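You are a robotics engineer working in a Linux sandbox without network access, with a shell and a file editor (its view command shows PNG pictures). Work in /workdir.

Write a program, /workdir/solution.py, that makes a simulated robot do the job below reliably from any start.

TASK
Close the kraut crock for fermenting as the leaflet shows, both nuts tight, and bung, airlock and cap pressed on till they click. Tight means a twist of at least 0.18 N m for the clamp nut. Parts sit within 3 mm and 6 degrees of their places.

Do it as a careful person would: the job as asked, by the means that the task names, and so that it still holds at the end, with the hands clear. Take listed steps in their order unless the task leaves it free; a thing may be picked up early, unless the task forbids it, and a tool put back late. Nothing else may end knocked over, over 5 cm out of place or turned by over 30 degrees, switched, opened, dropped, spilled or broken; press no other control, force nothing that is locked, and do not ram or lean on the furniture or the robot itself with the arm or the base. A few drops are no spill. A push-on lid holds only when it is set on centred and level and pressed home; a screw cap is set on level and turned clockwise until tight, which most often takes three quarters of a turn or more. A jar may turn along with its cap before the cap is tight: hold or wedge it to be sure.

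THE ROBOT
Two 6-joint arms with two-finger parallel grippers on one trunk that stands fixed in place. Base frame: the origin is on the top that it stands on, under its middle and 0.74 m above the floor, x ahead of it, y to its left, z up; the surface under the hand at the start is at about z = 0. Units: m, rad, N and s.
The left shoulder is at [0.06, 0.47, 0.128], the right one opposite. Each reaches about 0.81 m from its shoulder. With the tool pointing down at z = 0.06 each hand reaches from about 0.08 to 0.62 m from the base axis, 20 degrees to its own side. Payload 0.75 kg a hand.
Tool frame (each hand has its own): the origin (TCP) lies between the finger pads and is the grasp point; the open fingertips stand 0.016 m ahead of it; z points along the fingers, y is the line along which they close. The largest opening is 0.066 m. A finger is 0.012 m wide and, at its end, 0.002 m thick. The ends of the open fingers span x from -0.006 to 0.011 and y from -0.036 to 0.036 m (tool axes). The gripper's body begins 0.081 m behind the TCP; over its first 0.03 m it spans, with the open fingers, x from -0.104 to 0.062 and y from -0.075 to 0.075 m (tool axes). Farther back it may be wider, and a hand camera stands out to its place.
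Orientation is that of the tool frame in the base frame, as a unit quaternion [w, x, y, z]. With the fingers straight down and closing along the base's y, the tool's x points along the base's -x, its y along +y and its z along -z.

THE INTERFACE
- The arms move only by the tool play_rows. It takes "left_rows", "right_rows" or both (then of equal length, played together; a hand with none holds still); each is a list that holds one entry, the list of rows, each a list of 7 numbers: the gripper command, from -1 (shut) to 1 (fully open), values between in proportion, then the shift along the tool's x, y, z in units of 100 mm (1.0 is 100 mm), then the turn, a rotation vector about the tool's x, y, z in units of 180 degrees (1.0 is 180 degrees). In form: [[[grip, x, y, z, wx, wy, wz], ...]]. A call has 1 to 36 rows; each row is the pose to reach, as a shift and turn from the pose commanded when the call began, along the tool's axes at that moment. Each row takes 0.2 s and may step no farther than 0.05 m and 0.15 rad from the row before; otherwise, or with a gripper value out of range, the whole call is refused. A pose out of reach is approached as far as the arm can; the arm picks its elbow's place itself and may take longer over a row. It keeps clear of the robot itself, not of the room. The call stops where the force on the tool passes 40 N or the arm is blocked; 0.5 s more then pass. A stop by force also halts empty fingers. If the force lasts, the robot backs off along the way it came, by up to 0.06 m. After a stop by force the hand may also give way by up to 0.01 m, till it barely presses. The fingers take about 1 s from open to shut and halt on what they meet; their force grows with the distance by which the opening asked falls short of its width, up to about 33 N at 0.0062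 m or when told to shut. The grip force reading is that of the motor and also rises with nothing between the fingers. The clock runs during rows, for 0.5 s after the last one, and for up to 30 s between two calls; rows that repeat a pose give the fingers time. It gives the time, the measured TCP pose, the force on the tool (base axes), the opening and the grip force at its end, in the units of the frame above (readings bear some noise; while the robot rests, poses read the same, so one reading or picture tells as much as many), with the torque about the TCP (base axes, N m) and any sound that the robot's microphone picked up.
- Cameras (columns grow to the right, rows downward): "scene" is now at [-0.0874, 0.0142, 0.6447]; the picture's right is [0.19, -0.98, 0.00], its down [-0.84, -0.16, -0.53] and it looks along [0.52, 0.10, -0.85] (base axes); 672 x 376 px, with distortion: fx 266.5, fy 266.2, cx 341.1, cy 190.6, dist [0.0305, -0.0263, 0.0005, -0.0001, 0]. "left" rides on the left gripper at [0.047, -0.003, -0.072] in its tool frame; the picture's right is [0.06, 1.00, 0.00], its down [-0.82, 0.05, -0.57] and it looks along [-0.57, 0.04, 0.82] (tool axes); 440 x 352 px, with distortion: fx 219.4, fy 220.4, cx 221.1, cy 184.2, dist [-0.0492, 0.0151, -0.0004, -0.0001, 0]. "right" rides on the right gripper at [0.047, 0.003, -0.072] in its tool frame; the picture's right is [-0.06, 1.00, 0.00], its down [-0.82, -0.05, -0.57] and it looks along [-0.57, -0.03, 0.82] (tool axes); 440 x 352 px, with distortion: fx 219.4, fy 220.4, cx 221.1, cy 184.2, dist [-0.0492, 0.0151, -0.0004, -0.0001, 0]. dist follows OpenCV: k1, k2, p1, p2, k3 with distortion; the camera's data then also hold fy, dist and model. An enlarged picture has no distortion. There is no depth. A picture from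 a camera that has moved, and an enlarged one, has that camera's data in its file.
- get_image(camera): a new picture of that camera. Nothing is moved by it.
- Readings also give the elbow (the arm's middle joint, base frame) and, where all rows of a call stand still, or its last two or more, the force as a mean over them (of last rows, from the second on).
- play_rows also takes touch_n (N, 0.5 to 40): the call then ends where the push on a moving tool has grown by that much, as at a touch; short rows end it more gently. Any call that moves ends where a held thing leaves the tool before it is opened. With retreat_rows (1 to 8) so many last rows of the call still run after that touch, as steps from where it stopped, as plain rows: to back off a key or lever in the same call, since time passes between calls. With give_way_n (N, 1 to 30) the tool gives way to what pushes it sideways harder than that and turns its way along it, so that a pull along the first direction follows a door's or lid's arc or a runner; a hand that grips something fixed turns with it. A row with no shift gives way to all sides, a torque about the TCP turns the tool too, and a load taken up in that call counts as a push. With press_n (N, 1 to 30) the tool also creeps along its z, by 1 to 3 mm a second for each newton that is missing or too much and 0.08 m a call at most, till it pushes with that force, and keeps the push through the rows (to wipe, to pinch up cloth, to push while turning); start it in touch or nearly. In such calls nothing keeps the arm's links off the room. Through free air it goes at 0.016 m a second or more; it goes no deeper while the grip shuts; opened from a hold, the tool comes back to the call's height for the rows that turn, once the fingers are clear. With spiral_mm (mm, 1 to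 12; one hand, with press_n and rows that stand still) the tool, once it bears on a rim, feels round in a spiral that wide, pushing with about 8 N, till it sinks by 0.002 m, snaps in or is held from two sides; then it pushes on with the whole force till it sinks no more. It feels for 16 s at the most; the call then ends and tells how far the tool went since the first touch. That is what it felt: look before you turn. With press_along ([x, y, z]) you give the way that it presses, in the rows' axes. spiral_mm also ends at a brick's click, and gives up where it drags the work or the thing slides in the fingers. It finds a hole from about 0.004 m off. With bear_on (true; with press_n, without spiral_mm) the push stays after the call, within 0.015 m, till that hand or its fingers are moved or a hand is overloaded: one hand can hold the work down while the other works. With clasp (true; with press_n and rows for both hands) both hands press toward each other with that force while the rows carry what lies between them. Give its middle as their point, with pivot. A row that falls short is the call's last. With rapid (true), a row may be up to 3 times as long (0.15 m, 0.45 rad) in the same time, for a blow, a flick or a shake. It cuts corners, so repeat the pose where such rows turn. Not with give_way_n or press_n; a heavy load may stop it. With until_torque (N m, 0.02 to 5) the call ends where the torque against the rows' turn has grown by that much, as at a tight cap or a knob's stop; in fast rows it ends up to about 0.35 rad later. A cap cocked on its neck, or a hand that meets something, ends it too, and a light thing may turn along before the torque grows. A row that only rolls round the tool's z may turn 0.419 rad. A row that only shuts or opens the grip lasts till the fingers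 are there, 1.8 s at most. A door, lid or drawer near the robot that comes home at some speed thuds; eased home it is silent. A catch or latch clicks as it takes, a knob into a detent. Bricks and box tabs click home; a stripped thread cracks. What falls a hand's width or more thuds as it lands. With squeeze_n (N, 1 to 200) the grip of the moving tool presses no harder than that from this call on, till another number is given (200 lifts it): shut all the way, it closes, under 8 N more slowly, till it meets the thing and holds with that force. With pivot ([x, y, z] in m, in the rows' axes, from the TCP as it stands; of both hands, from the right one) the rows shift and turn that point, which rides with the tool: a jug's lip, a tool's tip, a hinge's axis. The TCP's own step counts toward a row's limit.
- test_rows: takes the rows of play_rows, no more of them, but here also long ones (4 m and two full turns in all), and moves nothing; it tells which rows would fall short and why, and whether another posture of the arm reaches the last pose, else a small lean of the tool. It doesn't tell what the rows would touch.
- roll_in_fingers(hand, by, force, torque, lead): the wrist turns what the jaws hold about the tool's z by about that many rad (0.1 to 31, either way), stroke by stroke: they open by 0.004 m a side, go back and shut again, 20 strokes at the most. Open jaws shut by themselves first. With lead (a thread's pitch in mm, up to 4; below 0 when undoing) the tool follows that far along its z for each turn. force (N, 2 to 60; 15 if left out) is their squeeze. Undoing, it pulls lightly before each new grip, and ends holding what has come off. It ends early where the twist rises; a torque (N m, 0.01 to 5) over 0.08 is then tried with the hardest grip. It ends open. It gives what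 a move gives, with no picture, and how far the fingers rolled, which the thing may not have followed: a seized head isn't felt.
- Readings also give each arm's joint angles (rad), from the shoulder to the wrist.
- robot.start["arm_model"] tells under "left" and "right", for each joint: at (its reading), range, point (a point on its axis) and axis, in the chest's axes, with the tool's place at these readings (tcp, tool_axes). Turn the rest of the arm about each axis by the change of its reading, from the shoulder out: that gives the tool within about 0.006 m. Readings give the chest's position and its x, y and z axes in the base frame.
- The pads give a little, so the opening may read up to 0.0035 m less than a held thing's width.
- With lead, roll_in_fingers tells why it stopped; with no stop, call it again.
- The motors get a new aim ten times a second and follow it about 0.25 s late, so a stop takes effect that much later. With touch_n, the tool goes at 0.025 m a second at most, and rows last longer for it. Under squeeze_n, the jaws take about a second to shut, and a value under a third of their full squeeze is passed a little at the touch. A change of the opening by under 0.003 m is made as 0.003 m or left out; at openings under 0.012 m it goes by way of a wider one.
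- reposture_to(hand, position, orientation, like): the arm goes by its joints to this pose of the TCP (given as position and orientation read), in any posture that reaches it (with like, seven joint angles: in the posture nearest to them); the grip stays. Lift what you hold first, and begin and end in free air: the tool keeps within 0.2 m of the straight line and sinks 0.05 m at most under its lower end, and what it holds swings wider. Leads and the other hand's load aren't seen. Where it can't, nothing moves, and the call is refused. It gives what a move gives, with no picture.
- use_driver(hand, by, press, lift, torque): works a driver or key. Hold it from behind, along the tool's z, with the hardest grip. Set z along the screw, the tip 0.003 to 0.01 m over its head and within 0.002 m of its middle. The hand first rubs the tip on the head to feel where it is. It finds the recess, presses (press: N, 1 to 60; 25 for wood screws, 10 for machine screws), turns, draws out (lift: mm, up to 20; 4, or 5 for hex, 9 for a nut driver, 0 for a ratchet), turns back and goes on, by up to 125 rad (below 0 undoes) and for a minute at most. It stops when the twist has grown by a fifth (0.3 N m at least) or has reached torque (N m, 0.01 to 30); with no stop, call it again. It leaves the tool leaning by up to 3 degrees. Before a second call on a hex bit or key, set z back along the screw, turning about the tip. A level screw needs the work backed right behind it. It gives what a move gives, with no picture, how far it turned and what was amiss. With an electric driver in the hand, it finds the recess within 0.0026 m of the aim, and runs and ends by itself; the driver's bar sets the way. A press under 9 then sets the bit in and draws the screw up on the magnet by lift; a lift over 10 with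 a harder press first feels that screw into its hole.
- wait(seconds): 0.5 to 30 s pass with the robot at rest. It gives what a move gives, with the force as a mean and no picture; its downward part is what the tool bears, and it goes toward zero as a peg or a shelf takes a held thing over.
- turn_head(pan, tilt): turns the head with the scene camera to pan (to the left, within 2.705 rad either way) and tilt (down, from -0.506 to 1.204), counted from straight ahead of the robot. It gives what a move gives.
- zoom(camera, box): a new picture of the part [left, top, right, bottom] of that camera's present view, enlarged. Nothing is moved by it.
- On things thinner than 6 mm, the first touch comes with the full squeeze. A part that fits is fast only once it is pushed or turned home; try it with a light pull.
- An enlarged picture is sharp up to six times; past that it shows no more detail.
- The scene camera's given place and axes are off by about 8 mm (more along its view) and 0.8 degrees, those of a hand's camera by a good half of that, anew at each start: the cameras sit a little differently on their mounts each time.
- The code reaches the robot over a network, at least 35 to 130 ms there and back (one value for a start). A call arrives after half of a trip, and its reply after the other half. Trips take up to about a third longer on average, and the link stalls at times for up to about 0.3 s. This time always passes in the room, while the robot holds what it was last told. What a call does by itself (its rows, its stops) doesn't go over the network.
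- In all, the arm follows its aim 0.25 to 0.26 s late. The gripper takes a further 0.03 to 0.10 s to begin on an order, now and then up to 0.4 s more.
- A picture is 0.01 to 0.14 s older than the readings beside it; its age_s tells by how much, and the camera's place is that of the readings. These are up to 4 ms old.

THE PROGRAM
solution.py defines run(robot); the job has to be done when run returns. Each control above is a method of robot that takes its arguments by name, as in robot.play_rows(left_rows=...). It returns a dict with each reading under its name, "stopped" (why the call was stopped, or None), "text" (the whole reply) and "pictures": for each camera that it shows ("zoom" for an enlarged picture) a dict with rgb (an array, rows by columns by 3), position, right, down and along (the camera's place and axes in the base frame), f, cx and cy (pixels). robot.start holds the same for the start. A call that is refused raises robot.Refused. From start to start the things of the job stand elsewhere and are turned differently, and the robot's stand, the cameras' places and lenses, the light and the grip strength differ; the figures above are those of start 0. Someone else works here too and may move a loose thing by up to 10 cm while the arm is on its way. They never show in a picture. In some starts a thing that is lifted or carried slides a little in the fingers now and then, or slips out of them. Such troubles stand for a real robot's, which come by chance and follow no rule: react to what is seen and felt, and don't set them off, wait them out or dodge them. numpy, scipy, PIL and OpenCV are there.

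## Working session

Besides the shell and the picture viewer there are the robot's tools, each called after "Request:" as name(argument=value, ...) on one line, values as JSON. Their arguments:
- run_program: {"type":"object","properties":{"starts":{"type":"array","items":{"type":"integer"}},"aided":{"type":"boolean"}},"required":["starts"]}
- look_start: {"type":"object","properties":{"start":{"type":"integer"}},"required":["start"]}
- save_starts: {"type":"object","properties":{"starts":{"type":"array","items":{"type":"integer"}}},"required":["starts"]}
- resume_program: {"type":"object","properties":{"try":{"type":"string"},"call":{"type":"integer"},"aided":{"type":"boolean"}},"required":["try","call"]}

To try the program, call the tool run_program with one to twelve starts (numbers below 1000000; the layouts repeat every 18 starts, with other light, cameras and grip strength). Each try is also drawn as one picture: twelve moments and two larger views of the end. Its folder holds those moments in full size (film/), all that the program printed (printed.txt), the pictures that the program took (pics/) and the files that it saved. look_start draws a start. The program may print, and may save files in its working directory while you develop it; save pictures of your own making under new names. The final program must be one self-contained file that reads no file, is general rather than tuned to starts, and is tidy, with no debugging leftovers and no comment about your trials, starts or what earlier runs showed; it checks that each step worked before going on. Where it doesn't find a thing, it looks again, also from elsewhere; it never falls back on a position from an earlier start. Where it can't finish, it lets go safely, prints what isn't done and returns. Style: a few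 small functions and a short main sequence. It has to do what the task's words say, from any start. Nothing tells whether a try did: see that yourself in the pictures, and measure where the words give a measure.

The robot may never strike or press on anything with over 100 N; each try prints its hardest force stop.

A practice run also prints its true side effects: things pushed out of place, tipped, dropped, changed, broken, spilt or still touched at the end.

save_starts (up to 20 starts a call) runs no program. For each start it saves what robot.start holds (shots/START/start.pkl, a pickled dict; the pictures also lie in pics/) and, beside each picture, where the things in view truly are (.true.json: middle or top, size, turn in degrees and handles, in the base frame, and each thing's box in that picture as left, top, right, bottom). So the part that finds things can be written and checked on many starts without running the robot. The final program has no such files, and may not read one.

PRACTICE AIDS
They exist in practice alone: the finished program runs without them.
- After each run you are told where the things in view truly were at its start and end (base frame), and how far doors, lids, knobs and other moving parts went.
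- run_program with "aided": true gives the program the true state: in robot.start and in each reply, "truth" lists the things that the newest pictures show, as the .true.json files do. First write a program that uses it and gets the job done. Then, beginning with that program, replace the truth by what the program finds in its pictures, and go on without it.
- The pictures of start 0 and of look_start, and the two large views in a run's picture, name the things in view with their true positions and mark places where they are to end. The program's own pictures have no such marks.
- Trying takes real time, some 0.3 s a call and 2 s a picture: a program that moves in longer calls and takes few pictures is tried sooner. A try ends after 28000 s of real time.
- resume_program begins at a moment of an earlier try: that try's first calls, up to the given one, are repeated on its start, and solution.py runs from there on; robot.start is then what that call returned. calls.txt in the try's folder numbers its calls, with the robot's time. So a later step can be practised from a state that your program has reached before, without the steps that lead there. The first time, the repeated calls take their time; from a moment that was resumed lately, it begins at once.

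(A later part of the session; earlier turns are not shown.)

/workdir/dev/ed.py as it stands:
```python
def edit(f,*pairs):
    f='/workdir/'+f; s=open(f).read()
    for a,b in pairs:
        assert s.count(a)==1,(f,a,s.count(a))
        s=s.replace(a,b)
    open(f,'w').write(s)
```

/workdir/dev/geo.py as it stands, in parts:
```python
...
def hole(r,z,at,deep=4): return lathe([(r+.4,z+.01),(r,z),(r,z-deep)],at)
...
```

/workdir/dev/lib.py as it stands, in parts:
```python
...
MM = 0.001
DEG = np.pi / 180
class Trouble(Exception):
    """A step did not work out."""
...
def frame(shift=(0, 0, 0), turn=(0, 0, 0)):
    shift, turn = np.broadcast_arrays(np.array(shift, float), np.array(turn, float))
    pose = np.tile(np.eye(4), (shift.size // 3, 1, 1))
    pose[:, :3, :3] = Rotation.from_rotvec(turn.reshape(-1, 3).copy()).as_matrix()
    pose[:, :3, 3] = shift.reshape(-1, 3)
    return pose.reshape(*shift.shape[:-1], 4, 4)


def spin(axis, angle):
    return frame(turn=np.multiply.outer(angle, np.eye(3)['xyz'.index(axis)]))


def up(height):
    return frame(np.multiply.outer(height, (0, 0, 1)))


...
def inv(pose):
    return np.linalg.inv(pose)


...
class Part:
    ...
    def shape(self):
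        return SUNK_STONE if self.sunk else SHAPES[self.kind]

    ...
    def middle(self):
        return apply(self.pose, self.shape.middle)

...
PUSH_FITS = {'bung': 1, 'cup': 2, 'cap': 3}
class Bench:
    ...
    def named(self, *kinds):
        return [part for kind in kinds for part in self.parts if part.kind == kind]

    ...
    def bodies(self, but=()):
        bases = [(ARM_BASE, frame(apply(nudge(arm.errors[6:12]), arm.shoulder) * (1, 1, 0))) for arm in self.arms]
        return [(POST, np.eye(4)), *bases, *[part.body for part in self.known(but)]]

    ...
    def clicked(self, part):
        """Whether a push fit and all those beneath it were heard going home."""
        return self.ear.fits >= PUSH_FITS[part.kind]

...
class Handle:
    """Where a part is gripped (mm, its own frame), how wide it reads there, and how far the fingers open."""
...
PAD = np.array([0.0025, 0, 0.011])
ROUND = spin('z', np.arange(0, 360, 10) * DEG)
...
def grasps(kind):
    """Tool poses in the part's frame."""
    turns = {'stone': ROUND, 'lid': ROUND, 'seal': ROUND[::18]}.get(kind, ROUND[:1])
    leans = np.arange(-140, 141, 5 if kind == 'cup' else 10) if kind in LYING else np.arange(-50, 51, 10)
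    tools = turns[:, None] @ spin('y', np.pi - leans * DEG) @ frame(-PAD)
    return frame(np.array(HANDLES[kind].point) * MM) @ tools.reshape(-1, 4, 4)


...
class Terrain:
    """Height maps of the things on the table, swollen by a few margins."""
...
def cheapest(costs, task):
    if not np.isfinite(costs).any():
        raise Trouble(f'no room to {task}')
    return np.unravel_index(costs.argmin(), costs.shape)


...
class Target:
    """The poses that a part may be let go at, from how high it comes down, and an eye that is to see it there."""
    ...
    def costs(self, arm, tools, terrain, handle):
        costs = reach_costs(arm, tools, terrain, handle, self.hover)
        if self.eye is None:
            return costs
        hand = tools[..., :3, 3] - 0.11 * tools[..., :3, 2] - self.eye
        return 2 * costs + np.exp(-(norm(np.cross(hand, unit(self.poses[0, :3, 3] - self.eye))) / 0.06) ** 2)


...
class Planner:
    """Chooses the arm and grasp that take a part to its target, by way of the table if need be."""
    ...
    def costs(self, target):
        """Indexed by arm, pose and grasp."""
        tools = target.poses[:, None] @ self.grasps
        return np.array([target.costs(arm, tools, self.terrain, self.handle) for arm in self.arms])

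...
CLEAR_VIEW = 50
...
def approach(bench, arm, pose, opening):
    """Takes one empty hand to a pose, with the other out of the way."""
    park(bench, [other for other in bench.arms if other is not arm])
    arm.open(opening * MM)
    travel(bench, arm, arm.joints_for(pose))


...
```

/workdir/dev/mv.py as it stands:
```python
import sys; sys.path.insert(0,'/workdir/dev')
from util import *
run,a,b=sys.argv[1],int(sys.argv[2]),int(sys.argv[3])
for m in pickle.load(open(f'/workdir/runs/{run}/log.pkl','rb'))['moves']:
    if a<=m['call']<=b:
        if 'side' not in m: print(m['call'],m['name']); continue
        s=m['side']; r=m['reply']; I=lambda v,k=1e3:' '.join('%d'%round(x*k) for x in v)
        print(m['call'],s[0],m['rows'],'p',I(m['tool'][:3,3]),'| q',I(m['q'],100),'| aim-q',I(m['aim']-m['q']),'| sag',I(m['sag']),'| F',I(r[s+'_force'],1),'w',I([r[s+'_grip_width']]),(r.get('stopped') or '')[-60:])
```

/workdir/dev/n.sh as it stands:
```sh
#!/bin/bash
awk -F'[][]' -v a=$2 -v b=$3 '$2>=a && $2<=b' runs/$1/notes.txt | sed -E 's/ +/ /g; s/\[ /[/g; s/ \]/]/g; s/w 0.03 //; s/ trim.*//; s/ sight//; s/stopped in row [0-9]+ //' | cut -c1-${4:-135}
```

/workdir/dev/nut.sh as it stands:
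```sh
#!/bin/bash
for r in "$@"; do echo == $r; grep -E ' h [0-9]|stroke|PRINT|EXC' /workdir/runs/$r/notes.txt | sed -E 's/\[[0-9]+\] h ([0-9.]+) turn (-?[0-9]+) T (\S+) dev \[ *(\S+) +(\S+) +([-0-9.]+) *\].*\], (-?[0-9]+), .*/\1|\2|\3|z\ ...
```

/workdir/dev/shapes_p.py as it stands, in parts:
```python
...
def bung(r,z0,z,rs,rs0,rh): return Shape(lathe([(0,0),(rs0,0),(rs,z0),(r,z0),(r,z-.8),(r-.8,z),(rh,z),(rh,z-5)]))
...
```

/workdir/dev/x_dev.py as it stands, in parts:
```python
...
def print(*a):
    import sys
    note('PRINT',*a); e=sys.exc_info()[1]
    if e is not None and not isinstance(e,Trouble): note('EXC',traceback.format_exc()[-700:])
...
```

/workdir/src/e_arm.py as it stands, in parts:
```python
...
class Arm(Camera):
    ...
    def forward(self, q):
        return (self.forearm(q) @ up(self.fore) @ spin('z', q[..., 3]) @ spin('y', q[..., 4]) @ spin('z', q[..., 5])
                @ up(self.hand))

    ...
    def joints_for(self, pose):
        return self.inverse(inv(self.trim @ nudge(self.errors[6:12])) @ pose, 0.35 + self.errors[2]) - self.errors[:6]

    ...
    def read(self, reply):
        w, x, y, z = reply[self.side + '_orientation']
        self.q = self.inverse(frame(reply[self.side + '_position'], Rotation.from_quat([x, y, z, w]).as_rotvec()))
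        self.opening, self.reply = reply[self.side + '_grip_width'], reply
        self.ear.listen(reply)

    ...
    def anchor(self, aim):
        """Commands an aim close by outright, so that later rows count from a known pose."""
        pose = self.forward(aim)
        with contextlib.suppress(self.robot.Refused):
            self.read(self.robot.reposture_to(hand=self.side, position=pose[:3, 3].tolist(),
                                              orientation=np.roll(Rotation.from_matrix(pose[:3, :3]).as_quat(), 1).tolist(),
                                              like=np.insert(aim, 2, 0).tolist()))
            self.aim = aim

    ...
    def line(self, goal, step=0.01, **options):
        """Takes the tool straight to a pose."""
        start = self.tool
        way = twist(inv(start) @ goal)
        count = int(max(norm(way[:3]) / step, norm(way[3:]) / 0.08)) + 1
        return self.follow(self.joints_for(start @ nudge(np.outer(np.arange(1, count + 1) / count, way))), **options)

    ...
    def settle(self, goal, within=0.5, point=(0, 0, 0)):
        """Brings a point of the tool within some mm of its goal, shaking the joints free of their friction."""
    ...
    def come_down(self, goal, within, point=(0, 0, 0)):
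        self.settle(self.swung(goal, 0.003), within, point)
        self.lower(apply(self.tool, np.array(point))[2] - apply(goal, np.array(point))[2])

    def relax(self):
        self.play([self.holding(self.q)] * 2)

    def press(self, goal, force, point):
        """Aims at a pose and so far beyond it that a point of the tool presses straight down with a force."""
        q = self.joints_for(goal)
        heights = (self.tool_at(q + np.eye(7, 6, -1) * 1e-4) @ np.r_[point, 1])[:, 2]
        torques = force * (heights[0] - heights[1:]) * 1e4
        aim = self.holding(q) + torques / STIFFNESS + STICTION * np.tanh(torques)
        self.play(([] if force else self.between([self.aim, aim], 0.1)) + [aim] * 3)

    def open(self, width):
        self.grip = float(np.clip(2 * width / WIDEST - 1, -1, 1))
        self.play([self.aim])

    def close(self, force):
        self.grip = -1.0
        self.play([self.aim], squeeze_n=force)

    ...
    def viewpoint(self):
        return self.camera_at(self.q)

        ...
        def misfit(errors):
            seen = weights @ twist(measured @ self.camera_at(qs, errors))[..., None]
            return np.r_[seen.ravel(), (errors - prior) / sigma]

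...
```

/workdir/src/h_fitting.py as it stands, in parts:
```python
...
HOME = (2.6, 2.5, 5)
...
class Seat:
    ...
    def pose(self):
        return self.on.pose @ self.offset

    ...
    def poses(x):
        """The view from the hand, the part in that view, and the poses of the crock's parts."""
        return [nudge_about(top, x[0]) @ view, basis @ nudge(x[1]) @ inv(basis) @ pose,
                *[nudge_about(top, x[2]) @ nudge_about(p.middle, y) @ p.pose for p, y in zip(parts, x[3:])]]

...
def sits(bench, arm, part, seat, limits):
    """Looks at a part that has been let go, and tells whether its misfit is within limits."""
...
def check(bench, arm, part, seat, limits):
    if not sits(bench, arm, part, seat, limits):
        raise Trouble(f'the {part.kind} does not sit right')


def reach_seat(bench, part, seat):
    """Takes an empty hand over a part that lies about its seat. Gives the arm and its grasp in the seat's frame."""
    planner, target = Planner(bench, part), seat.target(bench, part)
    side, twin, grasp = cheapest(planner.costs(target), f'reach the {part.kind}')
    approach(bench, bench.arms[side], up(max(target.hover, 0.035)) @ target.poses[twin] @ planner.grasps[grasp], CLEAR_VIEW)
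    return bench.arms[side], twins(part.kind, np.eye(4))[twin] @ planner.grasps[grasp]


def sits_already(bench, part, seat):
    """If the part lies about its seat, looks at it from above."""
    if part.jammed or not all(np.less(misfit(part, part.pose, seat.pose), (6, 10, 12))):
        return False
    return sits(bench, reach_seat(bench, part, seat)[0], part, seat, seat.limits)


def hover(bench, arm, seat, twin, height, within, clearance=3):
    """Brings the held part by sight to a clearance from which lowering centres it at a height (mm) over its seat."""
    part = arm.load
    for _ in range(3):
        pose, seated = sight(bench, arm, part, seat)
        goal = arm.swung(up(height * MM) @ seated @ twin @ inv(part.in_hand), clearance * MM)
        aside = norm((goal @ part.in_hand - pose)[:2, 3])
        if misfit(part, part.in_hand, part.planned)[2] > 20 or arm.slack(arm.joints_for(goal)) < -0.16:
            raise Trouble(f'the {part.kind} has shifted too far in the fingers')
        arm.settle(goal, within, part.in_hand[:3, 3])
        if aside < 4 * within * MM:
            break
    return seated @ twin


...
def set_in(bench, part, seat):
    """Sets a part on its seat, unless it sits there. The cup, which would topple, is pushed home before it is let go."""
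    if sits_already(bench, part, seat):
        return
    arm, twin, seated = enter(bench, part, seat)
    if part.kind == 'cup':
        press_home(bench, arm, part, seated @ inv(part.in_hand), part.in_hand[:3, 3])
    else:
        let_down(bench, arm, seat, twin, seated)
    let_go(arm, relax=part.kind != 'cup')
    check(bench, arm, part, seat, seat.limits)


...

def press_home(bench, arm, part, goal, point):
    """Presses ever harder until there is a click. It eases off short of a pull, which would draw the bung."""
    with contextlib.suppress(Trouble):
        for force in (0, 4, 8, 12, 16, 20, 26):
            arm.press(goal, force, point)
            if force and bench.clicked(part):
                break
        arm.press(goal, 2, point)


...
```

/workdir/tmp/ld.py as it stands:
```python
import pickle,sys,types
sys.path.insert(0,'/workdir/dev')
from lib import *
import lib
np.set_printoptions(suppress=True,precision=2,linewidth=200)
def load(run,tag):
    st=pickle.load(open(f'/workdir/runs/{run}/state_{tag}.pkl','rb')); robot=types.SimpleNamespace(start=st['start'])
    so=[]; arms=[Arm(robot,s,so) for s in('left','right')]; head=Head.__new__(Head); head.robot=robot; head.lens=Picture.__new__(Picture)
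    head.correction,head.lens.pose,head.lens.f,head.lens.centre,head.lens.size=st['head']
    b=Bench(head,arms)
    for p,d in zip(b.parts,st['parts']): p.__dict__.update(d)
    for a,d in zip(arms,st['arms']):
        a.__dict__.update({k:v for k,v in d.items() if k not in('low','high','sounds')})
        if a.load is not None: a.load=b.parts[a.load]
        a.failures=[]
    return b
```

```bash
cd /workdir && for s in 144 145 146 147 148 149 150 151 152 153 154 155; do echo "== $s"; awk '/saved again2/{f=1} f{print} /saved cap/{exit}' runs/045_start$s/notes.txt | grep -E 'press|SOUND|PRINT|STOP|saved' | sed -E 's/ +/ /g' | cut -c1-70 | head -24 | tr '\n' ';'; echo; done
```

```text
== 144
[1394] == saved again2 2297 s cpu 278;[1467] SOUND heard: pop;[1485] press 0 [ 1.2 -0.7 0.5] Fz 12.1;[1486] press 4 [ 1.1 -0.7 0.2] Fz 13.7;[1487] SOUND heard: snap;[1487] press 8 [ 1.1 -0.7 -1. ] Fz 15.5;[1488] press 12 [ 1. -0.7 -1.2] Fz 21.5;[1489] press 16 [ 1.2 -0.8 -1.3] Fz 35.7;[1490] press 20 [ 1.2 -0.8 -1.4] Fz 32.1;[1491] STOP stopped in row 2 (left hand): the force on the tool passed;[1511] press 0 [-0.1 -0.1 0.1] Fz -4.3;[1512] press 4 [-0.1 -0.1 -0.2] Fz 12.1;[1513] press 8 [-0. -0.1 -0.3] Fz 14.3;[1514] press 12 [-0.1 -0.1 -0.3] Fz 21.6;[1515] press 16 [-0.1 0. -0.6] Fz 24.6;[1516] press 20 [-0.1 -0.1 -5.2] Fz 29.9;[1517] press 26 [ -0.6 0.7 -30.3] Fz 14.0;[1518] press 2 [ -0.7 0.6 -23.4] Fz -9.6;[1538] press 0 [0.2 0.2 0.3] Fz -0.7;[1539] press 4 [ 0.4 -0.1 -0.3] Fz 19.6;[1540] press 8 [ 0.3 -0.1 -0.5] Fz 17.6;[1541] press 12 [ 0.4 0.1 -0.7] Fz 20.9;[1542] press 16 [ 0.5 0.2 -2. ] Fz 28.3;[1543] press 20 [ 0.4 0.2 -2.5] Fz 30.3;
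== 145

== 146

== 147
[1803] == saved again2 2900 s cpu 337;[1874] SOUND heard: snap;[1890] press 0 [ 0.5 -1. 3.5] Fz 12.0;[1891] press 4 [ 0.5 -0.9 3.4] Fz 21.8;[1892] press 2 [ 0.5 -0.9 3.5] Fz 12.5;[1896] == saved cap 3014 s cpu 357;
== 148
[1738] == saved again2 2857 s cpu 334;[1821] press 0 [ 0.9 -0.9 1.4] Fz 10.1;[1822] SOUND heard: snap;[1822] press 4 [ 0.9 -0.6 -0.1] Fz 20.4;[1823] press 2 [ 0.8 -0.5 0. ] Fz 6.0;[1827] == saved cap 2975 s cpu 355;
== 149

== 150

== 151
[1593] == saved again2 2594 s cpu 314;[1679] press 0 [ 0.6 -0.9 1.8] Fz 14.2;[1680] SOUND heard: snap;[1680] press 4 [ 0.5 -0.7 0.8] Fz 23.0;[1681] SOUND heard: pop;[1681] press 2 [ 0.1 -0.4 0.8] Fz 18.8;[1682] SOUND heard: snap;[1685] == saved cap 2717 s cpu 335;
== 152
[1720] == saved again2 2783 s cpu 317;[1775] press 0 [1.2 1.3 2.2] Fz 13.7;[1776] SOUND heard: snap;[1776] press 4 [1.1 1.2 1.3] Fz 20.0;[1777] SOUND heard: pop;[1777] press 2 [1. 1. 1.5] Fz 11.6;[1778] SOUND heard: snap;[1781] == saved cap 2874 s cpu 335;
== 153
[1738] == saved again2 2825 s cpu 337;[1832] press 0 [ 0.7 -0.2 2.5] Fz 12.6;[1833] press 4 [0.4 0.2 2.1] Fz 4.8;[1834] press 8 [0.4 0.3 1.8] Fz 25.3;[1835] SOUND heard: snap;[1835] press 12 [0.5 0.2 1.5] Fz 30.7;[1836] SOUND heard: pop;[1836] press 2 [0.2 0.7 1.7] Fz 6.2;[1837] SOUND heard: snap;[1840] == saved cap 2954 s cpu 360;
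== 154
[1823] == saved again2 2899 s cpu 336;[1913] press 0 [ 0.6 -0.7 2. ] Fz 7.0;[1914] SOUND heard: snap;[1914] press 4 [ 0.1 -0.7 -1.1] Fz 14.5;[1915] press 2 [ 0.1 -0.9 -1.2] Fz 4.6;[1919] == saved cap 3015 s cpu 359;
== 155
[1502] == saved again2 2364 s cpu 276;[1588] press 0 [ 0.4 -1.3 0.4] Fz 11.9;[1589] SOUND heard: snap;[1589] press 4 [ 0. -1.2 -0.9] Fz 7.7;[1590] press 2 [-0.1 -1.2 -0.7] Fz 4.5;[1594] == saved cap 2493 s cpu 296;
```

```bash
cd /workdir && for s in 126 129 130 131 132 134 136 137 138 139 142 143; do echo "== $s"; awk '/saved bell/{f=1} f{print} /saved cap/{exit}' runs/044_start$s/notes.txt | grep -E 'press|SOUND|PRINT|STOP|saved' | sed -E 's/ +/ /g' | cut -c1-70 | head -16 | tr '\n' ';'; echo; done
```

```text
== 126
[1380] == saved bell 1882 s cpu 255;[1467] press 0 [ 0.9 -0.5 0. ] Fz 6.2;[1468] SOUND heard: snap;[1468] press 6 [ 0.5 -0.5 -1.6] Fz 20.8;[1469] press 12 [ 0.5 -0.5 -1.8] Fz 19.2;[1474] == saved cap 1986 s cpu 274;
== 129
[1826] == saved bell 2517 s cpu 363;[1917] press 0 [ 0.7 -0.4 3.8] Fz 11.9;[1918] SOUND heard: snap;[1918] press 6 [ 0.6 -0. 2.8] Fz 13.0;[1919] press 12 [0.6 0.2 2.9] Fz 18.4;[1924] == saved cap 2605 s cpu 378;
== 130
[1700] == saved bell 2300 s cpu 292;[1776] SOUND heard: snap;[1780] == saved cap 2386 s cpu 307;
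== 131
[3164] == saved bell 3843 s cpu 589;[3178] PRINT trying again: the cap is not where it was;[3238] press 0 [0.9 1.2 6. ] Fz 12.0;[3239] SOUND heard: snap;[3239] press 6 [0.7 1. 4.6] Fz 18.8;[3240] press 12 [0.7 0.9 4.4] Fz 28.5;[3245] == saved cap 3927 s cpu 610;
== 132
[1637] == saved bell 2234 s cpu 272;[1721] press 0 [0.4 0.2 4.2] Fz 11.8;[1722] SOUND heard: snap;[1722] press 6 [0.1 1.2 2.9] Fz 13.5;[1723] press 12 [0.1 1.3 2.8] Fz 21.0;[1728] == saved cap 2349 s cpu 294;
== 134
[1875] == saved bell 2459 s cpu 318;[1890] PRINT trying again: no clear way for the arm;[1952] press 0 [-0.4 1.3 2.6] Fz 10.9;[1953] SOUND heard: snap;[1953] press 6 [-0.8 1.1 1.5] Fz 21.7;[1954] press 12 [-0.9 1.1 1.5] Fz 22.6;[1959] == saved cap 2544 s cpu 335;
== 136
[1698] == saved bell 2299 s cpu 288;[1784] press 0 [ 0.2 -0.9 0.3] Fz 12.1;[1785] SOUND heard: snap;[1785] press 6 [-0.2 -0.5 -1. ] Fz 6.4;[1786] SOUND heard: pop;[1786] press 12 [-0.8 -0.1 -1.2] Fz 16.7;[1787] SOUND heard: snap;[1787] press 18 [-0.3 -0.5 -1.3] Fz 32.4;[1788] SOUND heard: pop;[1804] press 0 [ 1. -0.8 -0.1] Fz 7.7;[1805] press 6 [ 0.9 -0.6 -0.7] Fz 12.4;[1806] press 12 [ 0.5 -0.2 -0.9] Fz 21.7;[1807] press 18 [ 0.5 -0.2 -1.1] Fz 34.5;[1808] STOP stopped in row 3 (left hand): the force on the tool passed;[1825] press 0 [ 0.8 -1. -0.2] Fz 11.2;[1826] press 6 [ 0.5 -0.6 -0.5] Fz 22.0;
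== 137
[1735] == saved bell 2313 s cpu 285;[1830] press 0 [ 0.5 -0.4 4.7] Fz 13.9;[1831] SOUND heard: snap;[1831] press 6 [0. 0.1 3.5] Fz 18.1;[1832] press 12 [0. 0.2 3.4] Fz 13.5;[1837] == saved cap 2409 s cpu 303;
== 138
[1574] == saved bell 2187 s cpu 278;[1676] press 0 [ 1.5 -0.7 0.9] Fz 12.1;[1677] SOUND heard: snap;[1677] press 6 [ 1.4 -0.7 -0.5] Fz 24.7;[1678] press 12 [ 1.4 -0.6 -0.6] Fz 28.8;[1683] == saved cap 2350 s cpu 308;
== 139
[1579] == saved bell 2100 s cpu 272;[1672] press 0 [ 0.8 -0.3 3.2] Fz 11.1;[1673] SOUND heard: snap;[1673] press 6 [0.1 0. 1.7] Fz 14.6;[1674] press 12 [ 0.1 -0.1 1.5] Fz 24.8;[1679] == saved cap 2238 s cpu 296;
== 142
[1618] == saved bell 2150 s cpu 259;[1671] press 0 [0.3 0.7 1.8] Fz 10.8;[1672] SOUND heard: snap;[1672] press 6 [0.3 0.4 0.8] Fz 23.2;[1673] press 12 [0.3 0.3 0.8] Fz 26.1;[1678] == saved cap 2249 s cpu 279;
== 143
[1286] == saved bell 1769 s cpu 232;[1311] PRINT trying again: missed the cap;[1390] press 0 [ 0.6 -1.1 2.3] Fz 11.3;[1391] SOUND heard: snap;[1391] press 6 [ 0.4 -0.7 1. ] Fz 21.1;[1392] press 12 [ 0.4 -0.6 1. ] Fz 32.0;[1397] == saved cap 1903 s cpu 256;
```

```bash
cd /workdir && dev/n.sh 045_start144 1430 1495 150; python3 dev/mv.py 045_start144 1455 1475
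```

```text
[1449] picked cap left cost 1.6 lean 9 w 38.9 [0.4 0.2 1. 0.1 0.2 -0.]
[1455] cap l 0.83 0.87 own 1.00/1.00 [-1.2 0.1 223.3] true [-1.2 0.7 223.] 1 mis [0.4 22. 1.4]
[1458] cap l 0.82 0.87 own 0.98/1.00 [-1.1 -0.4 217.6] true [-1. -0.3 217.] 0 mis [0.3 16.2 1.7]
[1467] SOUND heard: pop
[1469] cap l 0.87 0.87 own 1.00/1.00 [-1.6 -1.6 201.6] true [-1.6 -1.5 201.] 2 mis [1.7 0.2 0.9]
[1475] cap l 0.9 0.88 own 1.00/0.93 [-0.6 -0. 201.5] true [0. 0. 201.] 0 mis [0.5 0.3 0.7]
[1481] cap l 0.81 0.88 own 1.00/0.94 [-0.6 -0.2 201.5] true [0. 0. 201.] 0 mis [0.5 0.2 0.7]
[1485] press 0 [1.2 -0.7 0.5] Fz 12.1
[1485] bung 148/0 cup 173/0 cap 201/0
[1486] press 4 [1.1 -0.7 0.2] Fz 13.7
[1486] bung 148/0 cup 173/0 cap 201/0
[1487] SOUND heard: snap
[1487] press 8 [1.1 -0.7 -1.] Fz 15.5
[1487] bung 148/0 cup 173/1 cap 200/1
[1488] press 12 [1. -0.7 -1.2] Fz 21.5
[1488] bung 148/0 cup 173/0 cap 200/0
[1489] press 16 [1.2 -0.8 -1.3] Fz 35.7
[1489] bung 148/0 cup 172/0 cap 200/0
[1490] press 20 [1.2 -0.8 -1.4] Fz 32.1
[1490] bung 148/0 cup 172/0 cap 200/0
[1491] STOP (left hand): the force on the tool passed its limit at 41 N (the readings are from after the 
1456 l 15 p 307 107 230 | q -96 37 106 -8 185 -21 | aim-q 0 -21 -3 -2 2 5 | sag 0 1 -2 0 2 -2 | F 0 0 -1 w 39 
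1459 l 2 p 307 107 225 | q -95 38 107 -8 185 -20 | aim-q 2 -1 0 -4 11 4 | sag 0 1 -2 0 2 -2 | F 1 -3 5 w 39 
1460 l 15 p 306 108 224 | q -95 38 107 -8 186 -20 | aim-q -1 -20 -7 -1 0 1 | sag 0 2 -1 0 4 -1 | F 3 -3 1 w 39 
1461 l 15 p 306 107 224 | q -96 38 107 -8 185 -21 | aim-q 1 -20 -5 -3 2 3 | sag -1 2 -1 0 1 -2 | F 2 -2 1 w 39 
1462 l 15 p 305 108 223 | q -96 38 108 -8 185 -21 | aim-q 1 -20 -8 -1 0 5 | sag -1 2 1 0 1 -1 | F 3 -6 3 w 39 
1463 l 15 p 307 107 223 | q -95 38 107 -8 185 -20 | aim-q 0 -22 -6 -2 1 2 | sag 0 2 -1 0 0 0 | F 2 -2 1 w 39 
1464 l 15 p 306 108 227 | q -95 38 106 -8 186 -20 | aim-q -1 -20 1 -1 -7 0 | sag 0 2 -2 0 2 -1 | F -5 8 -5 w 39 
1465 l 4 p 307 106 220 | q -96 39 107 -8 185 -20 | aim-q 1 0 -2 0 0 0 | sag 0 2 -2 0 2 -1 | F -2 4 3 w 39 
1466 l 4 p 307 106 217 | q -95 40 107 -8 185 -20 | aim-q -1 2 -4 0 -1 0 | sag 0 2 -2 0 2 -1 | F -5 8 2 w 39 
1467 l 4 p 308 106 214 | q -95 40 107 -8 185 -20 | aim-q -1 -3 -4 0 0 2 | sag 0 2 -2 0 2 -1 | F -3 5 2 w 39 
1470 l 2 p 308 106 214 | q -95 41 107 -8 186 -20 | aim-q 0 -22 -7 -2 1 -2 | sag 0 2 -2 0 2 -1 | F -5 7 -4 w 39 
1471 l 1 p 308 106 214 | q -95 41 107 -8 185 -20 | aim-q 0 -21 -7 0 2 -3 | sag 0 2 -2 0 2 -1 | F -7 8 -7 w 54 
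1472 l 6 p 307 106 258 | q -95 45 85 -9 204 -21 | aim-q 1 -5 -16 -3 4 1 | sag 0 2 -2 0 2 -1 | F -14 21 -14 w 54 
1473 l 1 p 307 106 258 | q -95 44 85 -9 203 -21 | aim-q 1 -3 -19 -2 7 0 | sag 0 2 -3 1 0 2 | F -14 20 -13 w 54 
```

```bash
cd /workdir && for s in 145 149 150; do echo "== $s"; grep -E 'XP|SOUND|PRINT|STOP|saved (bung|cup|bell|again2|cap)' runs/045_start$s/notes.txt | grep -v 'torque grew' | awk '/saved bung/{f=1} f' | sed -E 's/ +/ /g; s/SOUND heard: //' | cut -c1-90 | head -40 | tr '\n' ';'; echo; done; echo; echo "force at snap for bung / cup"; for s in 144 145 146 147 148 149 150 151 152 153 154 155; do awk -v s=$s '/saved again1/{f=1} f&&/SOUND.*snap/{w=1;next} w&&/press/{printf "%s ",$3;w=0} /saved bung/{printf "| "} /saved cup/{printf "|| "} /saved bell/{exit} END{print " <-",s}' runs/045_start$s/notes.txt; done
```

```text
== 145
[1887] == saved bung 3118 s cpu 363;[1970] snap;[1976] == saved cup 3269 s cpu 401;[1996] pop;[1996] XP pull cup 14 popped rise 12.9 bung 162/4 cup 186/4;[1999] XP released fits 1 bung 164/105 cup 158/105;[2005] XP trouble the cup is not seen at the crock;[2015] PRINT trying again: matmul: Input operand 0 does not have enough dimensions (has 0,;[2023] PRINT trying again: matmul: Input operand 0 does not have enough dimensions (has 0,;[2031] PRINT trying again: matmul: Input operand 0 does not have enough dimensions (has 0,;[2038] PRINT trying again: no way to move the bell;[2043] PRINT trying again: no way to move the bell;[2048] PRINT trying again: no way to move the bell;[2053] PRINT trying again: no way to move the bell;[2058] PRINT trying again: no way to move the bell;[2063] PRINT trying again: no way to move the bell;[2068] PRINT trying again: no way to move the bell;[2073] PRINT trying again: no way to move the bell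;[2078] PRINT trying again: no way to move the bell;
== 149
[3489] == saved bung 4869 s cpu 487;[3562] snap;[3568] == saved cup 4957 s cpu 508;[3594] pop;[3594] XP pull cup 14 popped rise 13.0 bung 161/3 cup 185/3;[3597] XP released fits 1 bung 164/105 cup 157/105;[3603] XP trouble the cup is not seen at the crock;[3614] PRINT trying again: matmul: Input operand 0 does not have enough dimensions (has 0,;[3621] PRINT trying again: matmul: Input operand 0 does not have enough dimensions (has 0,;[3629] PRINT trying again: matmul: Input operand 0 does not have enough dimensions (has 0,;[3637] PRINT trying again: matmul: Input operand 0 does not have enough dimensions (has 0,;[3645] PRINT trying again: matmul: Input operand 0 does not have enough dimensions (has 0,;[3652] PRINT trying again: matmul: Input operand 0 does not have enough dimensions (has 0,;[3659] PRINT trying again: matmul: Input operand 0 does not have enough dimensions (has 0,;[3666] PRINT trying again: matmul: Input operand 0 does not have enough dimensions (has 0,;[3673] PRINT trying again: matmul: Input operand 0 does not have enough dimensions (has 0,;[3681] PRINT trying again: matmul: Input operand 0 does not have enough dimensions (has 0,;[3688] PRINT trying again: matmul: Input operand 0 does not have enough dimensions (has 0,;[3695] PRINT trying again: matmul: Input operand 0 does not have enough dimensions (has 0,;
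== 150
[1941] == saved bung 3102 s cpu 339;[2025] snap;[2031] == saved cup 3254 s cpu 377;[2052] XP pull cup 14 SILENT rise 1.1 bung 150/1 cup 174/1;[2053] pop;[2055] XP released fits 0 bung 150/0 cup 174/0;[2075] snap;[2076] STOP stopped in row 3 (left hand): the force on the tool passed its limit at 40 N (;[2079] XP recover cup grip FAILED bung 149/0 cup 173/0;[2100] XP released fits 1 bung 149/0 cup 173/0;[2100] XP recover cup twist FAILED bung 149/0 cup 173/0;[2122] STOP stopped in row 3 (left hand): the force on the tool passed its limit at 40 N (;[2125] XP released fits 1 bung 149/0 cup 173/0;[2125] XP recover cup circle FAILED bung 149/0 cup 173/0;[2141] pop;[2145] snap;[2152] XP released fits 1 bung 149/0 cup 173/0;[2152] XP recover cup lift FAILED bung 149/0 cup 173/0;[2233] == saved bell 3466 s cpu 403;[2356] PRINT trying again: the cup did not click;[2381] pop;[2382] PRINT trying again: no clear way for the arm;[2383] PRINT trying again: no clear way for the arm;[2384] PRINT trying again: no clear way for the arm;[2385] PRINT trying again: no clear way for the arm;[2386] PRINT trying again: no clear way for the arm;[2387] PRINT trying again: no clear way for the arm;[2388] PRINT trying again: no clear way for the arm;[2389] PRINT trying again: no clear way for the arm;[2390] PRINT trying again: no clear way for the arm;[2391] PRINT trying again: no clear way for the arm;[2392] PRINT trying again: no clear way for the arm;

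force at snap for bung / cup
16 | 12 || 16  <- 144
12 | 8 ||  <- 145
 <- 146
12 | 8 || 16  <- 147
12 | 12 || 16  <- 148
8 | 12 ||  <- 149
8 | 8 || 12 12  <- 150
12 | 12 || 12  <- 151
| 0 12 || 16  <- 152
16 | 12 || 16  <- 153
| 0 8 || 12  <- 154
12 | 12 || 12  <- 155
```

```bash
cd /workdir && for s in 152 154 144 153; do echo "== $s"; awk '/saved again1/{f=1} f{print} /saved bung/{exit}' runs/045_start$s/notes.txt | sed -E 's/ +/ /g; s/ trim.*//' | cut -c1-120 | tail -22; done; sed -i 's/so=\[\]/so=Ear(st.get("fits",0))/; s/.sounds.)/"sounds","ear")/' tmp/ld.py; cat tmp/ld.py | tail -7
```

```text
== 152
[1503] bung 149/4
[1504] press 8 [0.1 0.3 1.8] Fz 25.6
[1504] bung 149/4
[1505] press 12 [0.1 0.2 1.7] Fz 32.7
[1505] bung 149/4
[1506] STOP stopped in row 3 (right hand): the force on the tool passed its limit at 40 N (the readings are from after t
[1511] sight bung r 0.85 0.89 own 0.88/0.88 [ 0.2 -0.6 149.3] true [ 1. -0. 150.] 0 mis [ 0.3 -0. 0.3]
[1517] sight bung r 0.87 0.89 own 0.87/0.89 [ 0.2 -0.6 149.3] true [ 1. -0. 150.] 0 mis [0.3 0. 0.4]
[1522] press 0 [0.2 1.2 2.5] Fz 6.3
[1522] bung 150/1
[1523] press 4 [-0.1 0.8 2.1] Fz 10.0
[1523] bung 150/3
[1524] press 8 [-0.3 0.2 1.3] Fz 23.3
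[1524] bung 149/4
[1525] press 12 [-0.3 0.1 1.2] Fz 31.9
[1525] bung 149/4
[1526] press 16 [-0.4 0.1 1.2] Fz 28.0
[1526] bung 149/4
[1527] SOUND heard: snap
[1527] STOP stopped in row 3 (right hand): the force on the tool passed its limit at 40 N (the readings are from after t
[1532] sight bung r 0.86 0.9 own 0.86/0.88 [ 0.4 -0.9 148.1] true [ 1. -0. 149.] 0 mis [ 0.3 -1.2 0.4]
[1532] == saved bung 2466 s cpu 261
== 154
[1495] == saved again1 2409 s cpu 255
[1517] picked bung right cost 1.5 lean 10 w 26.6 [ 0.1 0.1 1.4 0.4 -0.1 -0. ]
[1552] picked bung left cost 0.2 lean 1 w 26.6 [-0. 0.1 -0.7 0.3 0.1 -0.1]
[1557] sight bung l 0.89 0.85 own 0.82/0.87 [ 1.1 0.2 173.2] true [ 1.4 0.2 173. ] 0 mis [ 0.9 23.6 0.3]
[1559] sight bung l 0.89 0.83 own 0.81/0.89 [ 1.5 -0.4 173.7] true [ 1.6 -1.2 173. ] 0 mis [ 1.6 24.3 0.5]
[1566] sight bung l 0.92 0.89 own 0.83/0.77 [ 1. 2. 163.] true [ 1.2 1.6 163. ] 1 mis [ 1.2 13.4 0.4]
[1576] sight bung l 0.93 0.83 own 0.84/1.00 [ -0.1 0.9 151.9] true [ 0. 0. 151.] 1 mis [0.5 2.3 0.7]
[1582] sight bung l 0.95 0.84 own 0.90/0.86 [ 0.3 1. 150. ] true [ 0.6 0.8 150. ] 0 mis [0.2 0.5 0.3]
[1588] sight bung l 0.92 0.84 own 0.89/0.87 [ 0.4 1. 150.1] true [ 0.6 0.8 150. ] 0 mis [0.2 0.6 0.4]
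[1592] press 0 [1.1 0.2 1.8] Fz 5.2
[1592] bung 150/0
[1593] press 4 [1. 0. 0.3] Fz 20.0
[1593] bung 150/0
[1594] press 8 [1. 0. 0.2] Fz 23.8
[1594] bung 149/0
[1595] press 12 [ 0.9 0. -0. ] Fz 20.8
[1595] bung 149/0
[1596] SOUND heard: snap
[1596] STOP stopped in row 3 (left hand): the force on the tool passed its limit at 40 N (the readings are from after th
[1601] sight bung l 0.93 0.84 own 0.88/0.85 [ 0.4 1. 148.9] true [ 0.6 0.8 149. ] 0 mis [ 0.1 -0.6 0.4]
[1601] == saved bung 2555 s cpu 273
== 144
[1131] picked bung right cost 2.0 lean 1 w 26.4 [ 0.1 0.4 0.6 0. 0.5 -0.1]
[1163] picked bung left cost 1.2 lean 9 w 26.4 [ 0.3 0.5 2.5 0.4 0.5 -0. ]
[1169] sight bung l 0.83 0.88 own 0.62/0.72 [ -4. -1.8 177. ] true [ -3.8 -1.2 177. ] 1 mis [ 3.6 27.7 0.2]
[1172] sight bung l 0.83 0.87 own 0.83/0.74 [ -0.9 -1.6 165.6] true [ -1. -0.3 167. ] 1 mis [ 1.4 16.4 0.6]
[1183] sight bung l 0.85 0.87 own 0.84/0.78 [ -0.9 -0.5 152.9] true [ -1. -0.3 154. ] 1 mis [0.3 3.7 0.7]
[1189] sight bung l 0.86 0.87 own 0.90/0.88 [ -0.7 -0.7 149.1] true [ -1. -0.3 150. ] 0 mis [ 0.4 -0.2 0.2]
[1195] sight bung l 0.85 0.88 own 0.89/0.90 [ -1. -0.7 149.3] true [ -1. -0.3 150. ] 0 mis [ 0.5 -0.1 1.1]
[1199] press 0 [ 0.8 -0.5 6.9] Fz 6.0
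[1199] bung 150/0
[1200] press 4 [0.1 0.3 1. ] Fz 12.6
[1200] bung 150/0
[1201] press 8 [0.1 0.3 0.7] Fz 19.4
[1201] bung 150/0
[1202] press 12 [0.1 0.3 0.6] Fz 22.4
[1202] bung 149/0
[1203] SOUND heard: snap
[1203] press 16 [ 0. 0.2 -0.3] Fz 30.6
[1203] bung 149/0
[1204] press 2 [-0. 0.1 -0. ] Fz 10.0
[1204] bung 149/0
[1208] sight bung l 0.86 0.88 own 0.89/0.87 [ -0.8 -0.7 148.1] true [ -1. -0.3 149. ] 0 mis [ 0.4 -1.2 0.4]
[1208] == saved bung 2020 s cpu 226
== 153
[1425] picked bung right cost 5.9 lean 49 w 26.6 [ 0. 0.7 -0.1 -0.4 0.2 1.3]
[1459] picked bung left cost 0.5 lean 9 w 26.6 [-0.7 -0.4 0.8 -0.2 0.2 -0. ]
[1464] sight bung l 0.84 0.91 own 0.53/0.08 [ -0.4 -3.4 176.2] true [ -0.6 -3.1 177. ] 1 mis [ 2.4 26.9 0.5]
[1467] sight bung l 0.86 0.9 own 0.73/0.16 [ 0.5 -0.9 169.7] true [ 0.1 -1. 170. ] 0 mis [ 1.1 20.5 0.3]
[1475] sight bung l 0.85 0.9 own 0.71/0.12 [ -0.9 -1.5 154.8] true [ -0.9 -1.1 155. ] 1 mis [0.6 5.6 0.5]
[1482] sight bung l 0.87 0.91 own 0.88/0.84 [ -0.7 -1.1 149.4] true [ -0.9 -1.1 150. ] 0 mis [0.2 0.2 0.6]
[1488] sight bung l 0.88 0.92 own 0.87/1.00 [ -0.7 -1.1 149.4] true [ -0.9 -1.1 150. ] 0 mis [0.2 0.2 0.4]
[1492] press 0 [ 0.6 -0.6 2.1] Fz 6.6
[1492] bung 150/1
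[1493] press 4 [0.3 0.2 1.1] Fz 20.2
[1493] bung 149/4
[1494] press 8 [0.2 0.3 1.1] Fz 26.4
[1494] bung 149/4
[1495] press 12 [0.1 0.4 1.1] Fz 29.6
[1495] bung 149/4
[1496] SOUND heard: snap
[1496] press 16 [ 0.7 -0.2 0.8] Fz 25.4
[1496] bung 149/1
[1497] press 2 [ 0.4 -0. 1. ] Fz 4.7
[1497] bung 149/0
[1501] sight bung l 0.88 0.9 own 0.89/0.85 [ -0.6 -1.1 148.3] true [ -0.9 -1.1 149. ] 0 mis [ 0.1 -0.9 0.4]
[1501] == saved bung 2470 s cpu 270
    b=Bench(head,arms)
    for p,d in zip(b.parts,st['parts']): p.__dict__.update(d)
    for a,d in zip(arms,st['arms']):
        a.__dict__.update({k:v for k,v in d.items() if k not in('low','high',"sounds","ear")})
        if a.load is not None: a.load=b.parts[a.load]
        a.failures=[]
    return b
```

```bash
cd /workdir && cp -r src tmp/src_045 && cat > tmp/e46.py <<'EOF'
import sys; sys.path.insert(0,'dev')
from ed import edit
edit('src/e_arm.py',
("""        pose = self.forward(aim)
        with contextlib.suppress(self.robot.Refused):""",
"""        pose, readings = self.forward(aim), aim * (-self.sign, 1, 1, -self.sign, 1, -self.sign)
        with contextlib.suppress(self.robot.Refused):"""),
("like=np.insert(aim, 2, 0).tolist()","like=np.insert(readings, 2, 0).tolist()"))
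s=open('src/h_fitting.py').read()
a=s.index('def reach_seat('); b=s.index('def hover(')
s=s[:a]+'''def sits_already(bench, part, seat):
    """If the part lies about its seat, looks at it from above."""
    if part.jammed or not all(np.less(misfit(part, part.pose, seat.pose), (6, 10, 12))):
        return False
    planner, target = Planner(bench, part), seat.target(bench, part)
    side, twin, grasp = cheapest(planner.costs(target), f'look at the {part.kind}')
    approach(bench, bench.arms[side], up(max(target.hover, 0.035)) @ target.poses[twin] @ planner.grasps[grasp], CLEAR_VIEW)
    return sits(bench, bench.arms[side], part, seat, seat.limits)


'''+s[b:]
s=s.replace("""        press_home(bench, arm, part, seated @ inv(part.in_hand), part.in_hand[:3, 3])
""","""        press_gripped(arm, seated @ inv(part.in_hand), part.in_hand[:3, 3], PUSH_FITS['cup'])
""")
a=s.index('def press_home(')
s=s[:a]+'''def press_home(arm, goal, point, fits):
    """Presses ever harder until so many push fits are home."""
    with contextlib.suppress(Trouble):
        for force in (0, 4, 8, 12, 16, 20, 26):
            arm.press(goal, force, point)
            if force and arm.ear.fits >= fits:
                return


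def press_gripped(arm, goal, point, fits):
    """Presses the gripped cup home, and eases off short of a pull, which would draw the bung."""
    press_home(arm, goal, point, fits)
    with contextlib.suppress(Trouble):
        arm.press(goal, 2, point)


def reach_to_press(bench, tools, handle, touched, hover):
    """Takes an empty hand over the best of some tool poses. Gives the arm and the indices of that pose."""
    target, terrain = Target(touched[0].pose[None], hover, bench.head.viewpoint[:3, 3]), Terrain(bench.bodies(touched))
    side, turn, lean = cheapest(np.array([target.costs(arm, tools, terrain, handle) for arm in bench.arms]), 'press')
    approach(bench, bench.arms[side], up(hover + 0.01) @ tools[turn, lean], CLEAR_VIEW)
    return bench.arms[side], turn, lean


def press_top(bench, part, seat):
    """Presses on a part's top with the fingertips, which straddle the bung's hole. Gives the arm."""
    leans, opening = np.arange(-40, 41, 5) * DEG, 16 * (part.kind == 'bung')
    tips = np.c_[3.2 - 5 * np.tanh(np.sin(leans) / 0.05), leans * 0, leans * 0 + 16] * MM
    tools = up(2 * part.shape.middle[2]) @ ROUND[:, None] @ spin('y', np.pi - leans) @ frame(-tips)
    arm, turn, lean = reach_to_press(bench, seat.pose @ tools, Handle((), opening, opening), [part], 0.02)
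    check(bench, arm, part, seat, seat.limits)
    goal = seat.pose @ tools[turn, lean]
    arm.open(opening * MM)
    arm.line(up(0.016) @ goal)
    arm.settle(up(0.012) @ goal, 0.8, tips[lean])
    press_home(arm, goal, tips[lean], PUSH_FITS[part.kind])
    arm.relax()
    arm.line(up(0.035) @ goal)
    return arm


def press_cup(bench, part, seat):
    """Grips the cup low from the side, clear of the cap, and presses it till there is a click. Gives the arm."""
    stack, handle = bench.named('bung', 'cup', 'bell', 'cap'), Handle((0, 0, 30), 31.9, 56)
    tools = up(handle.point[2] * MM) @ ROUND[:, None] @ spin('y', np.radians([130, 135, 225, 230])) @ frame(-PAD)
    arm, turn, lean = reach_to_press(bench, stack[0].pose @ tools, handle, stack, 0.05)
    check(bench, arm, part, seat, seat.limits)
    goal = stack[0].pose @ tools[turn, lean]
    arm.open(handle.opening * MM)
    arm.settle(up(0.05) @ goal, 1.5, PAD)
    arm.line(up(0.005) @ goal)
    arm.come_down(goal, 0.5, PAD)
    arm.close(handle.force)
    press_gripped(arm, arm.tool, PAD, bench.ear.fits + 1)
    arm.open(handle.opening * MM)
    arm.line(up(0.06) @ goal)
    return arm


def press_on(bench, part, seat):
    """Sets a part on its seat and presses till it and all beneath it have clicked, unless they have.

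    A bung that has come loose under the airlock goes home only by a push on the cup.
    """
    if part.fitted and bench.clicked(part):
        return
    set_in(bench, part, seat)
    for count in range(5):
        if bench.clicked(part) and (count or part.kind == 'cup'):
            break
        by_cup = part.kind == 'cup' or (part.kind == 'cap' and (count % 2 or bench.ear.fits < PUSH_FITS['cup']))
        arm = (press_cup if by_cup else press_top)(bench, part, seat)
        check(bench, arm, part, seat, HOME if bench.clicked(part) else seat.limits)
    if not bench.clicked(part):
        part.fitted, part.jammed = False, part.kind != 'cap'
        raise Trouble(f'the {part.kind} did not click')
    bench.ear.fits = PUSH_FITS[part.kind]
'''
open('src/h_fitting.py','w').write(s)
EOF
python3 tmp/e46.py && python3 build.py && cat > tmp/side.py <<'EOF'
import sys,glob,os; sys.path.insert(0,'tmp')
from ld import *
seen=set()
for d in sorted(glob.glob('runs/04[045]_start*'),reverse=True):
    s=int(d.split('start')[1]); 
    tags=[t for t in('cap','bell','cup') if os.path.exists(f'{d}/state_{t}.pkl')]
    if not tags: continue
    b=load(d[5:],tags[0])
    stack=b.named('bung','cup','bell','cap'); handle=Handle((0,0,30),31.9,56)
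    tools=stack[0].pose@up(.03)@ROUND[:,None]@spin('y',np.radians([130,135,225,230]))@frame(-PAD)
    target,terrain=Target(stack[0].pose[None],.05,b.head.viewpoint[:3,3]),Terrain(b.bodies(stack))
    c=np.array([target.costs(a,tools,terrain,handle) for a in b.arms])
    i=np.unravel_index(c.argmin(),c.shape)
    print(s%18,d[5:],tags[0],stack[0].pose[:2,3],'min %.2f'%c.min(),i,'n',np.isfinite(c).sum(),'per lean',c.min((0,1)),b.arms[i[0]].joints_for(tools[i[1:]]))
EOF
python3 tmp/side.py | sort -n
```

```text
0 044_start126 cap [0.27 0.11] min 3.87 (np.int64(0), np.int64(30), np.int64(2)) n 97 per lean [4.76 3.89 3.87 4.74] [-0.69  0.5   1.23 -0.69  1.85 -1.02]
0 045_start144 bell [0.3  0.11] min 3.87 (np.int64(0), np.int64(31), np.int64(2)) n 107 per lean [4.76 3.89 3.87 4.74] [-0.65  0.44  1.33 -0.74  1.74 -1.11]
1 040_start109 cap [0.46 0.09] min 3.89 (np.int64(0), np.int64(20), np.int64(1)) n 66 per lean [4.77 3.89 3.91 4.77] [-0.6   0.28  1.56 -0.68  0.8   1.08]
1 045_start145 cup [0.44 0.1 ] min 3.89 (np.int64(0), np.int64(20), np.int64(1)) n 64 per lean [4.77 3.89 3.91 4.77] [-0.6   0.28  1.57 -0.66  0.77  1.04]
2 040_start110 cap [0.36 0.05] min 3.89 (np.int64(1), np.int64(1), np.int64(1)) n 112 per lean [4.78 3.89 3.9  4.76] [ 0.86  0.48  1.25  0.7   0.91 -1.09]
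3 040_start111 cap [0.4  0.06] min 3.89 (np.int64(0), np.int64(20), np.int64(1)) n 97 per lean [4.77 3.89 3.9  4.76] [-0.69  0.25  1.62 -0.68  0.82  1.14]
3 044_start129 cap [0.42 0.06] min 3.89 (np.int64(0), np.int64(20), np.int64(1)) n 93 per lean [4.78 3.89 3.9  4.77] [-0.68  0.26  1.61 -0.69  0.84  1.16]
3 045_start147 cap [0.4  0.06] min 3.89 (np.int64(0), np.int64(20), np.int64(1)) n 95 per lean [4.77 3.89 3.9  4.76] [-0.68  0.25  1.61 -0.69  0.84  1.16]
4 044_start130 cap [0.34 0.06] min 3.89 (np.int64(0), np.int64(24), np.int64(2)) n 106 per lean [4.76 3.89 3.89 4.75] [-0.7   0.55  1.15 -0.75  1.59 -1.34]
4 045_start148 cap [0.34 0.06] min 3.89 (np.int64(0), np.int64(24), np.int64(2)) n 106 per lean [4.76 3.89 3.89 4.75] [-0.71  0.54  1.16 -0.75  1.59 -1.34]
5 044_start131 cap [ 0.46 -0.03] min 3.89 (np.int64(1), np.int64(6), np.int64(1)) n 79 per lean [4.76 3.89 3.93 4.79] [ 0.66  0.52  1.18  0.71  1.   -1.21]
5 045_start149 cup [ 0.45 -0.01] min 3.89 (np.int64(1), np.int64(6), np.int64(1)) n 74 per lean [4.76 3.89 3.95 4.79] [ 0.69  0.52  1.18  0.65  0.91 -1.07]
6 040_start114 cap [0.47 0.12] min 3.89 (np.int64(0), np.int64(23), np.int64(1)) n 62 per lean [4.77 3.89 3.91 4.76] [-0.57  0.25  1.61 -0.65  0.73  1.05]
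6 044_start132 cap [0.49 0.09] min 3.89 (np.int64(0), np.int64(19), np.int64(1)) n 55 per lean [4.78 3.89 3.91 4.77] [-0.54  0.33  1.49 -0.69  0.85  1.16]
6 045_start150 bell [0.48 0.11] min 3.89 (np.int64(0), np.int64(20), np.int64(1)) n 56 per lean [4.77 3.89 3.91 4.77] [-0.53  0.34  1.48 -0.68  0.84  1.13]
7 040_start115 cap [0.36 0.17] min 3.87 (np.int64(0), np.int64(4), np.int64(2)) n 92 per lean [4.77 3.89 3.87 4.74] [-0.47  0.49  1.25 -0.73  1.75 -1.1 ]
7 045_start151 cap [0.36 0.15] min 3.87 (np.int64(0), np.int64(3), np.int64(2)) n 93 per lean [4.77 3.89 3.87 4.73] [-0.49  0.52  1.2  -0.71  1.8  -1.05]
8 040_start116 cup [ 0.4  -0.06] min 3.89 (np.int64(1), np.int64(35), np.int64(1)) n 96 per lean [4.77 3.89 3.9  4.76] [ 0.67  0.19  1.69  0.7   0.76 -1.08]
8 044_start134 cap [ 0.4  -0.08] min 3.89 (np.int64(1), np.int64(35), np.int64(1)) n 97 per lean [4.77 3.89 3.9  4.76] [ 0.68  0.22  1.66  0.71  0.79 -1.12]
8 045_start152 cap [ 0.4  -0.07] min 3.89 (np.int64(1), np.int64(35), np.int64(1)) n 98 per lean [4.77 3.89 3.9  4.76] [ 0.67  0.23  1.64  0.72  0.82 -1.14]
9 040_start117 cap [0.37 0.05] min 3.89 (np.int64(0), np.int64(20), np.int64(1)) n 108 per lean [4.77 3.89 3.9  4.76] [-0.71  0.18  1.71 -0.74  0.79  1.15]
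9 045_start153 cap [0.38 0.06] min 3.89 (np.int64(0), np.int64(33), np.int64(2)) n 106 per lean [4.77 3.89 3.89 4.76] [-0.6   0.54  1.18 -0.77  1.54 -1.44]
10 044_start136 bell [0.42 0.15] min 3.88 (np.int64(0), np.int64(28), np.int64(2)) n 81 per lean [4.77 3.89 3.88 4.75] [-0.43  0.51  1.22 -0.74  1.67 -1.25]
10 045_start154 cap [0.41 0.17] min 3.88 (np.int64(0), np.int64(28), np.int64(2)) n 84 per lean [4.77 3.89 3.88 4.75] [-0.43  0.52  1.2  -0.73  1.69 -1.23]
11 044_start137 cap [0.35 0.08] min 3.88 (np.int64(0), np.int64(31), np.int64(2)) n 117 per lean [4.79 3.9  3.88 4.74] [-0.65  0.54  1.19 -0.7   1.63 -1.18]
11 045_start155 cap [0.36 0.08] min 3.88 (np.int64(0), np.int64(31), np.int64(2)) n 110 per lean [4.79 3.89 3.88 4.75] [-0.63  0.52  1.2  -0.71  1.61 -1.22]
12 044_start138 cap [0.41 0.15] min 3.88 (np.int64(0), np.int64(25), np.int64(2)) n 76 per lean [4.77 3.89 3.88 4.75] [-0.44  0.5   1.23 -0.76  1.59 -1.27]
13 044_start139 cap [0.41 0.05] min 3.90 (np.int64(1), np.int64(0), np.int64(1)) n 99 per lean [4.78 3.9  3.9  4.76] [ 0.83  0.52  1.19  0.6   0.93 -1.03]
14 040_start122 cap [ 0.38 -0.04] min 3.90 (np.int64(0), np.int64(25), np.int64(1)) n 112 per lean [4.77 3.9  3.9  4.76] [-0.84  0.5   1.22 -0.72  0.96  1.2 ]
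15 040_start123 cap [ 0.39 -0.02] min 3.89 (np.int64(0), np.int64(18), np.int64(1)) n 105 per lean [4.77 3.89 3.91 4.77] [-0.76  0.48  1.25 -0.74  1.    1.11]
16 040_start124 bell [ 0.36 -0.09] min 3.88 (np.int64(1), np.int64(23), np.int64(2)) n 110 per lean [4.78 3.89 3.88 4.75] [0.57 0.54 1.16 0.76 1.65 1.31]
16 044_start142 cap [ 0.35 -0.09] min 3.89 (np.int64(1), np.int64(22), np.int64(2)) n 105 per lean [4.78 3.9  3.89 4.75] [0.57 0.5  1.24 0.77 1.58 1.34]
17 044_start143 cap [0.34 0.03] min 3.89 (np.int64(0), np.int64(31), np.int64(2)) n 104 per lean [4.77 3.9  3.89 4.76] [-0.75  0.55  1.14 -0.78  1.49 -1.4 ]
```

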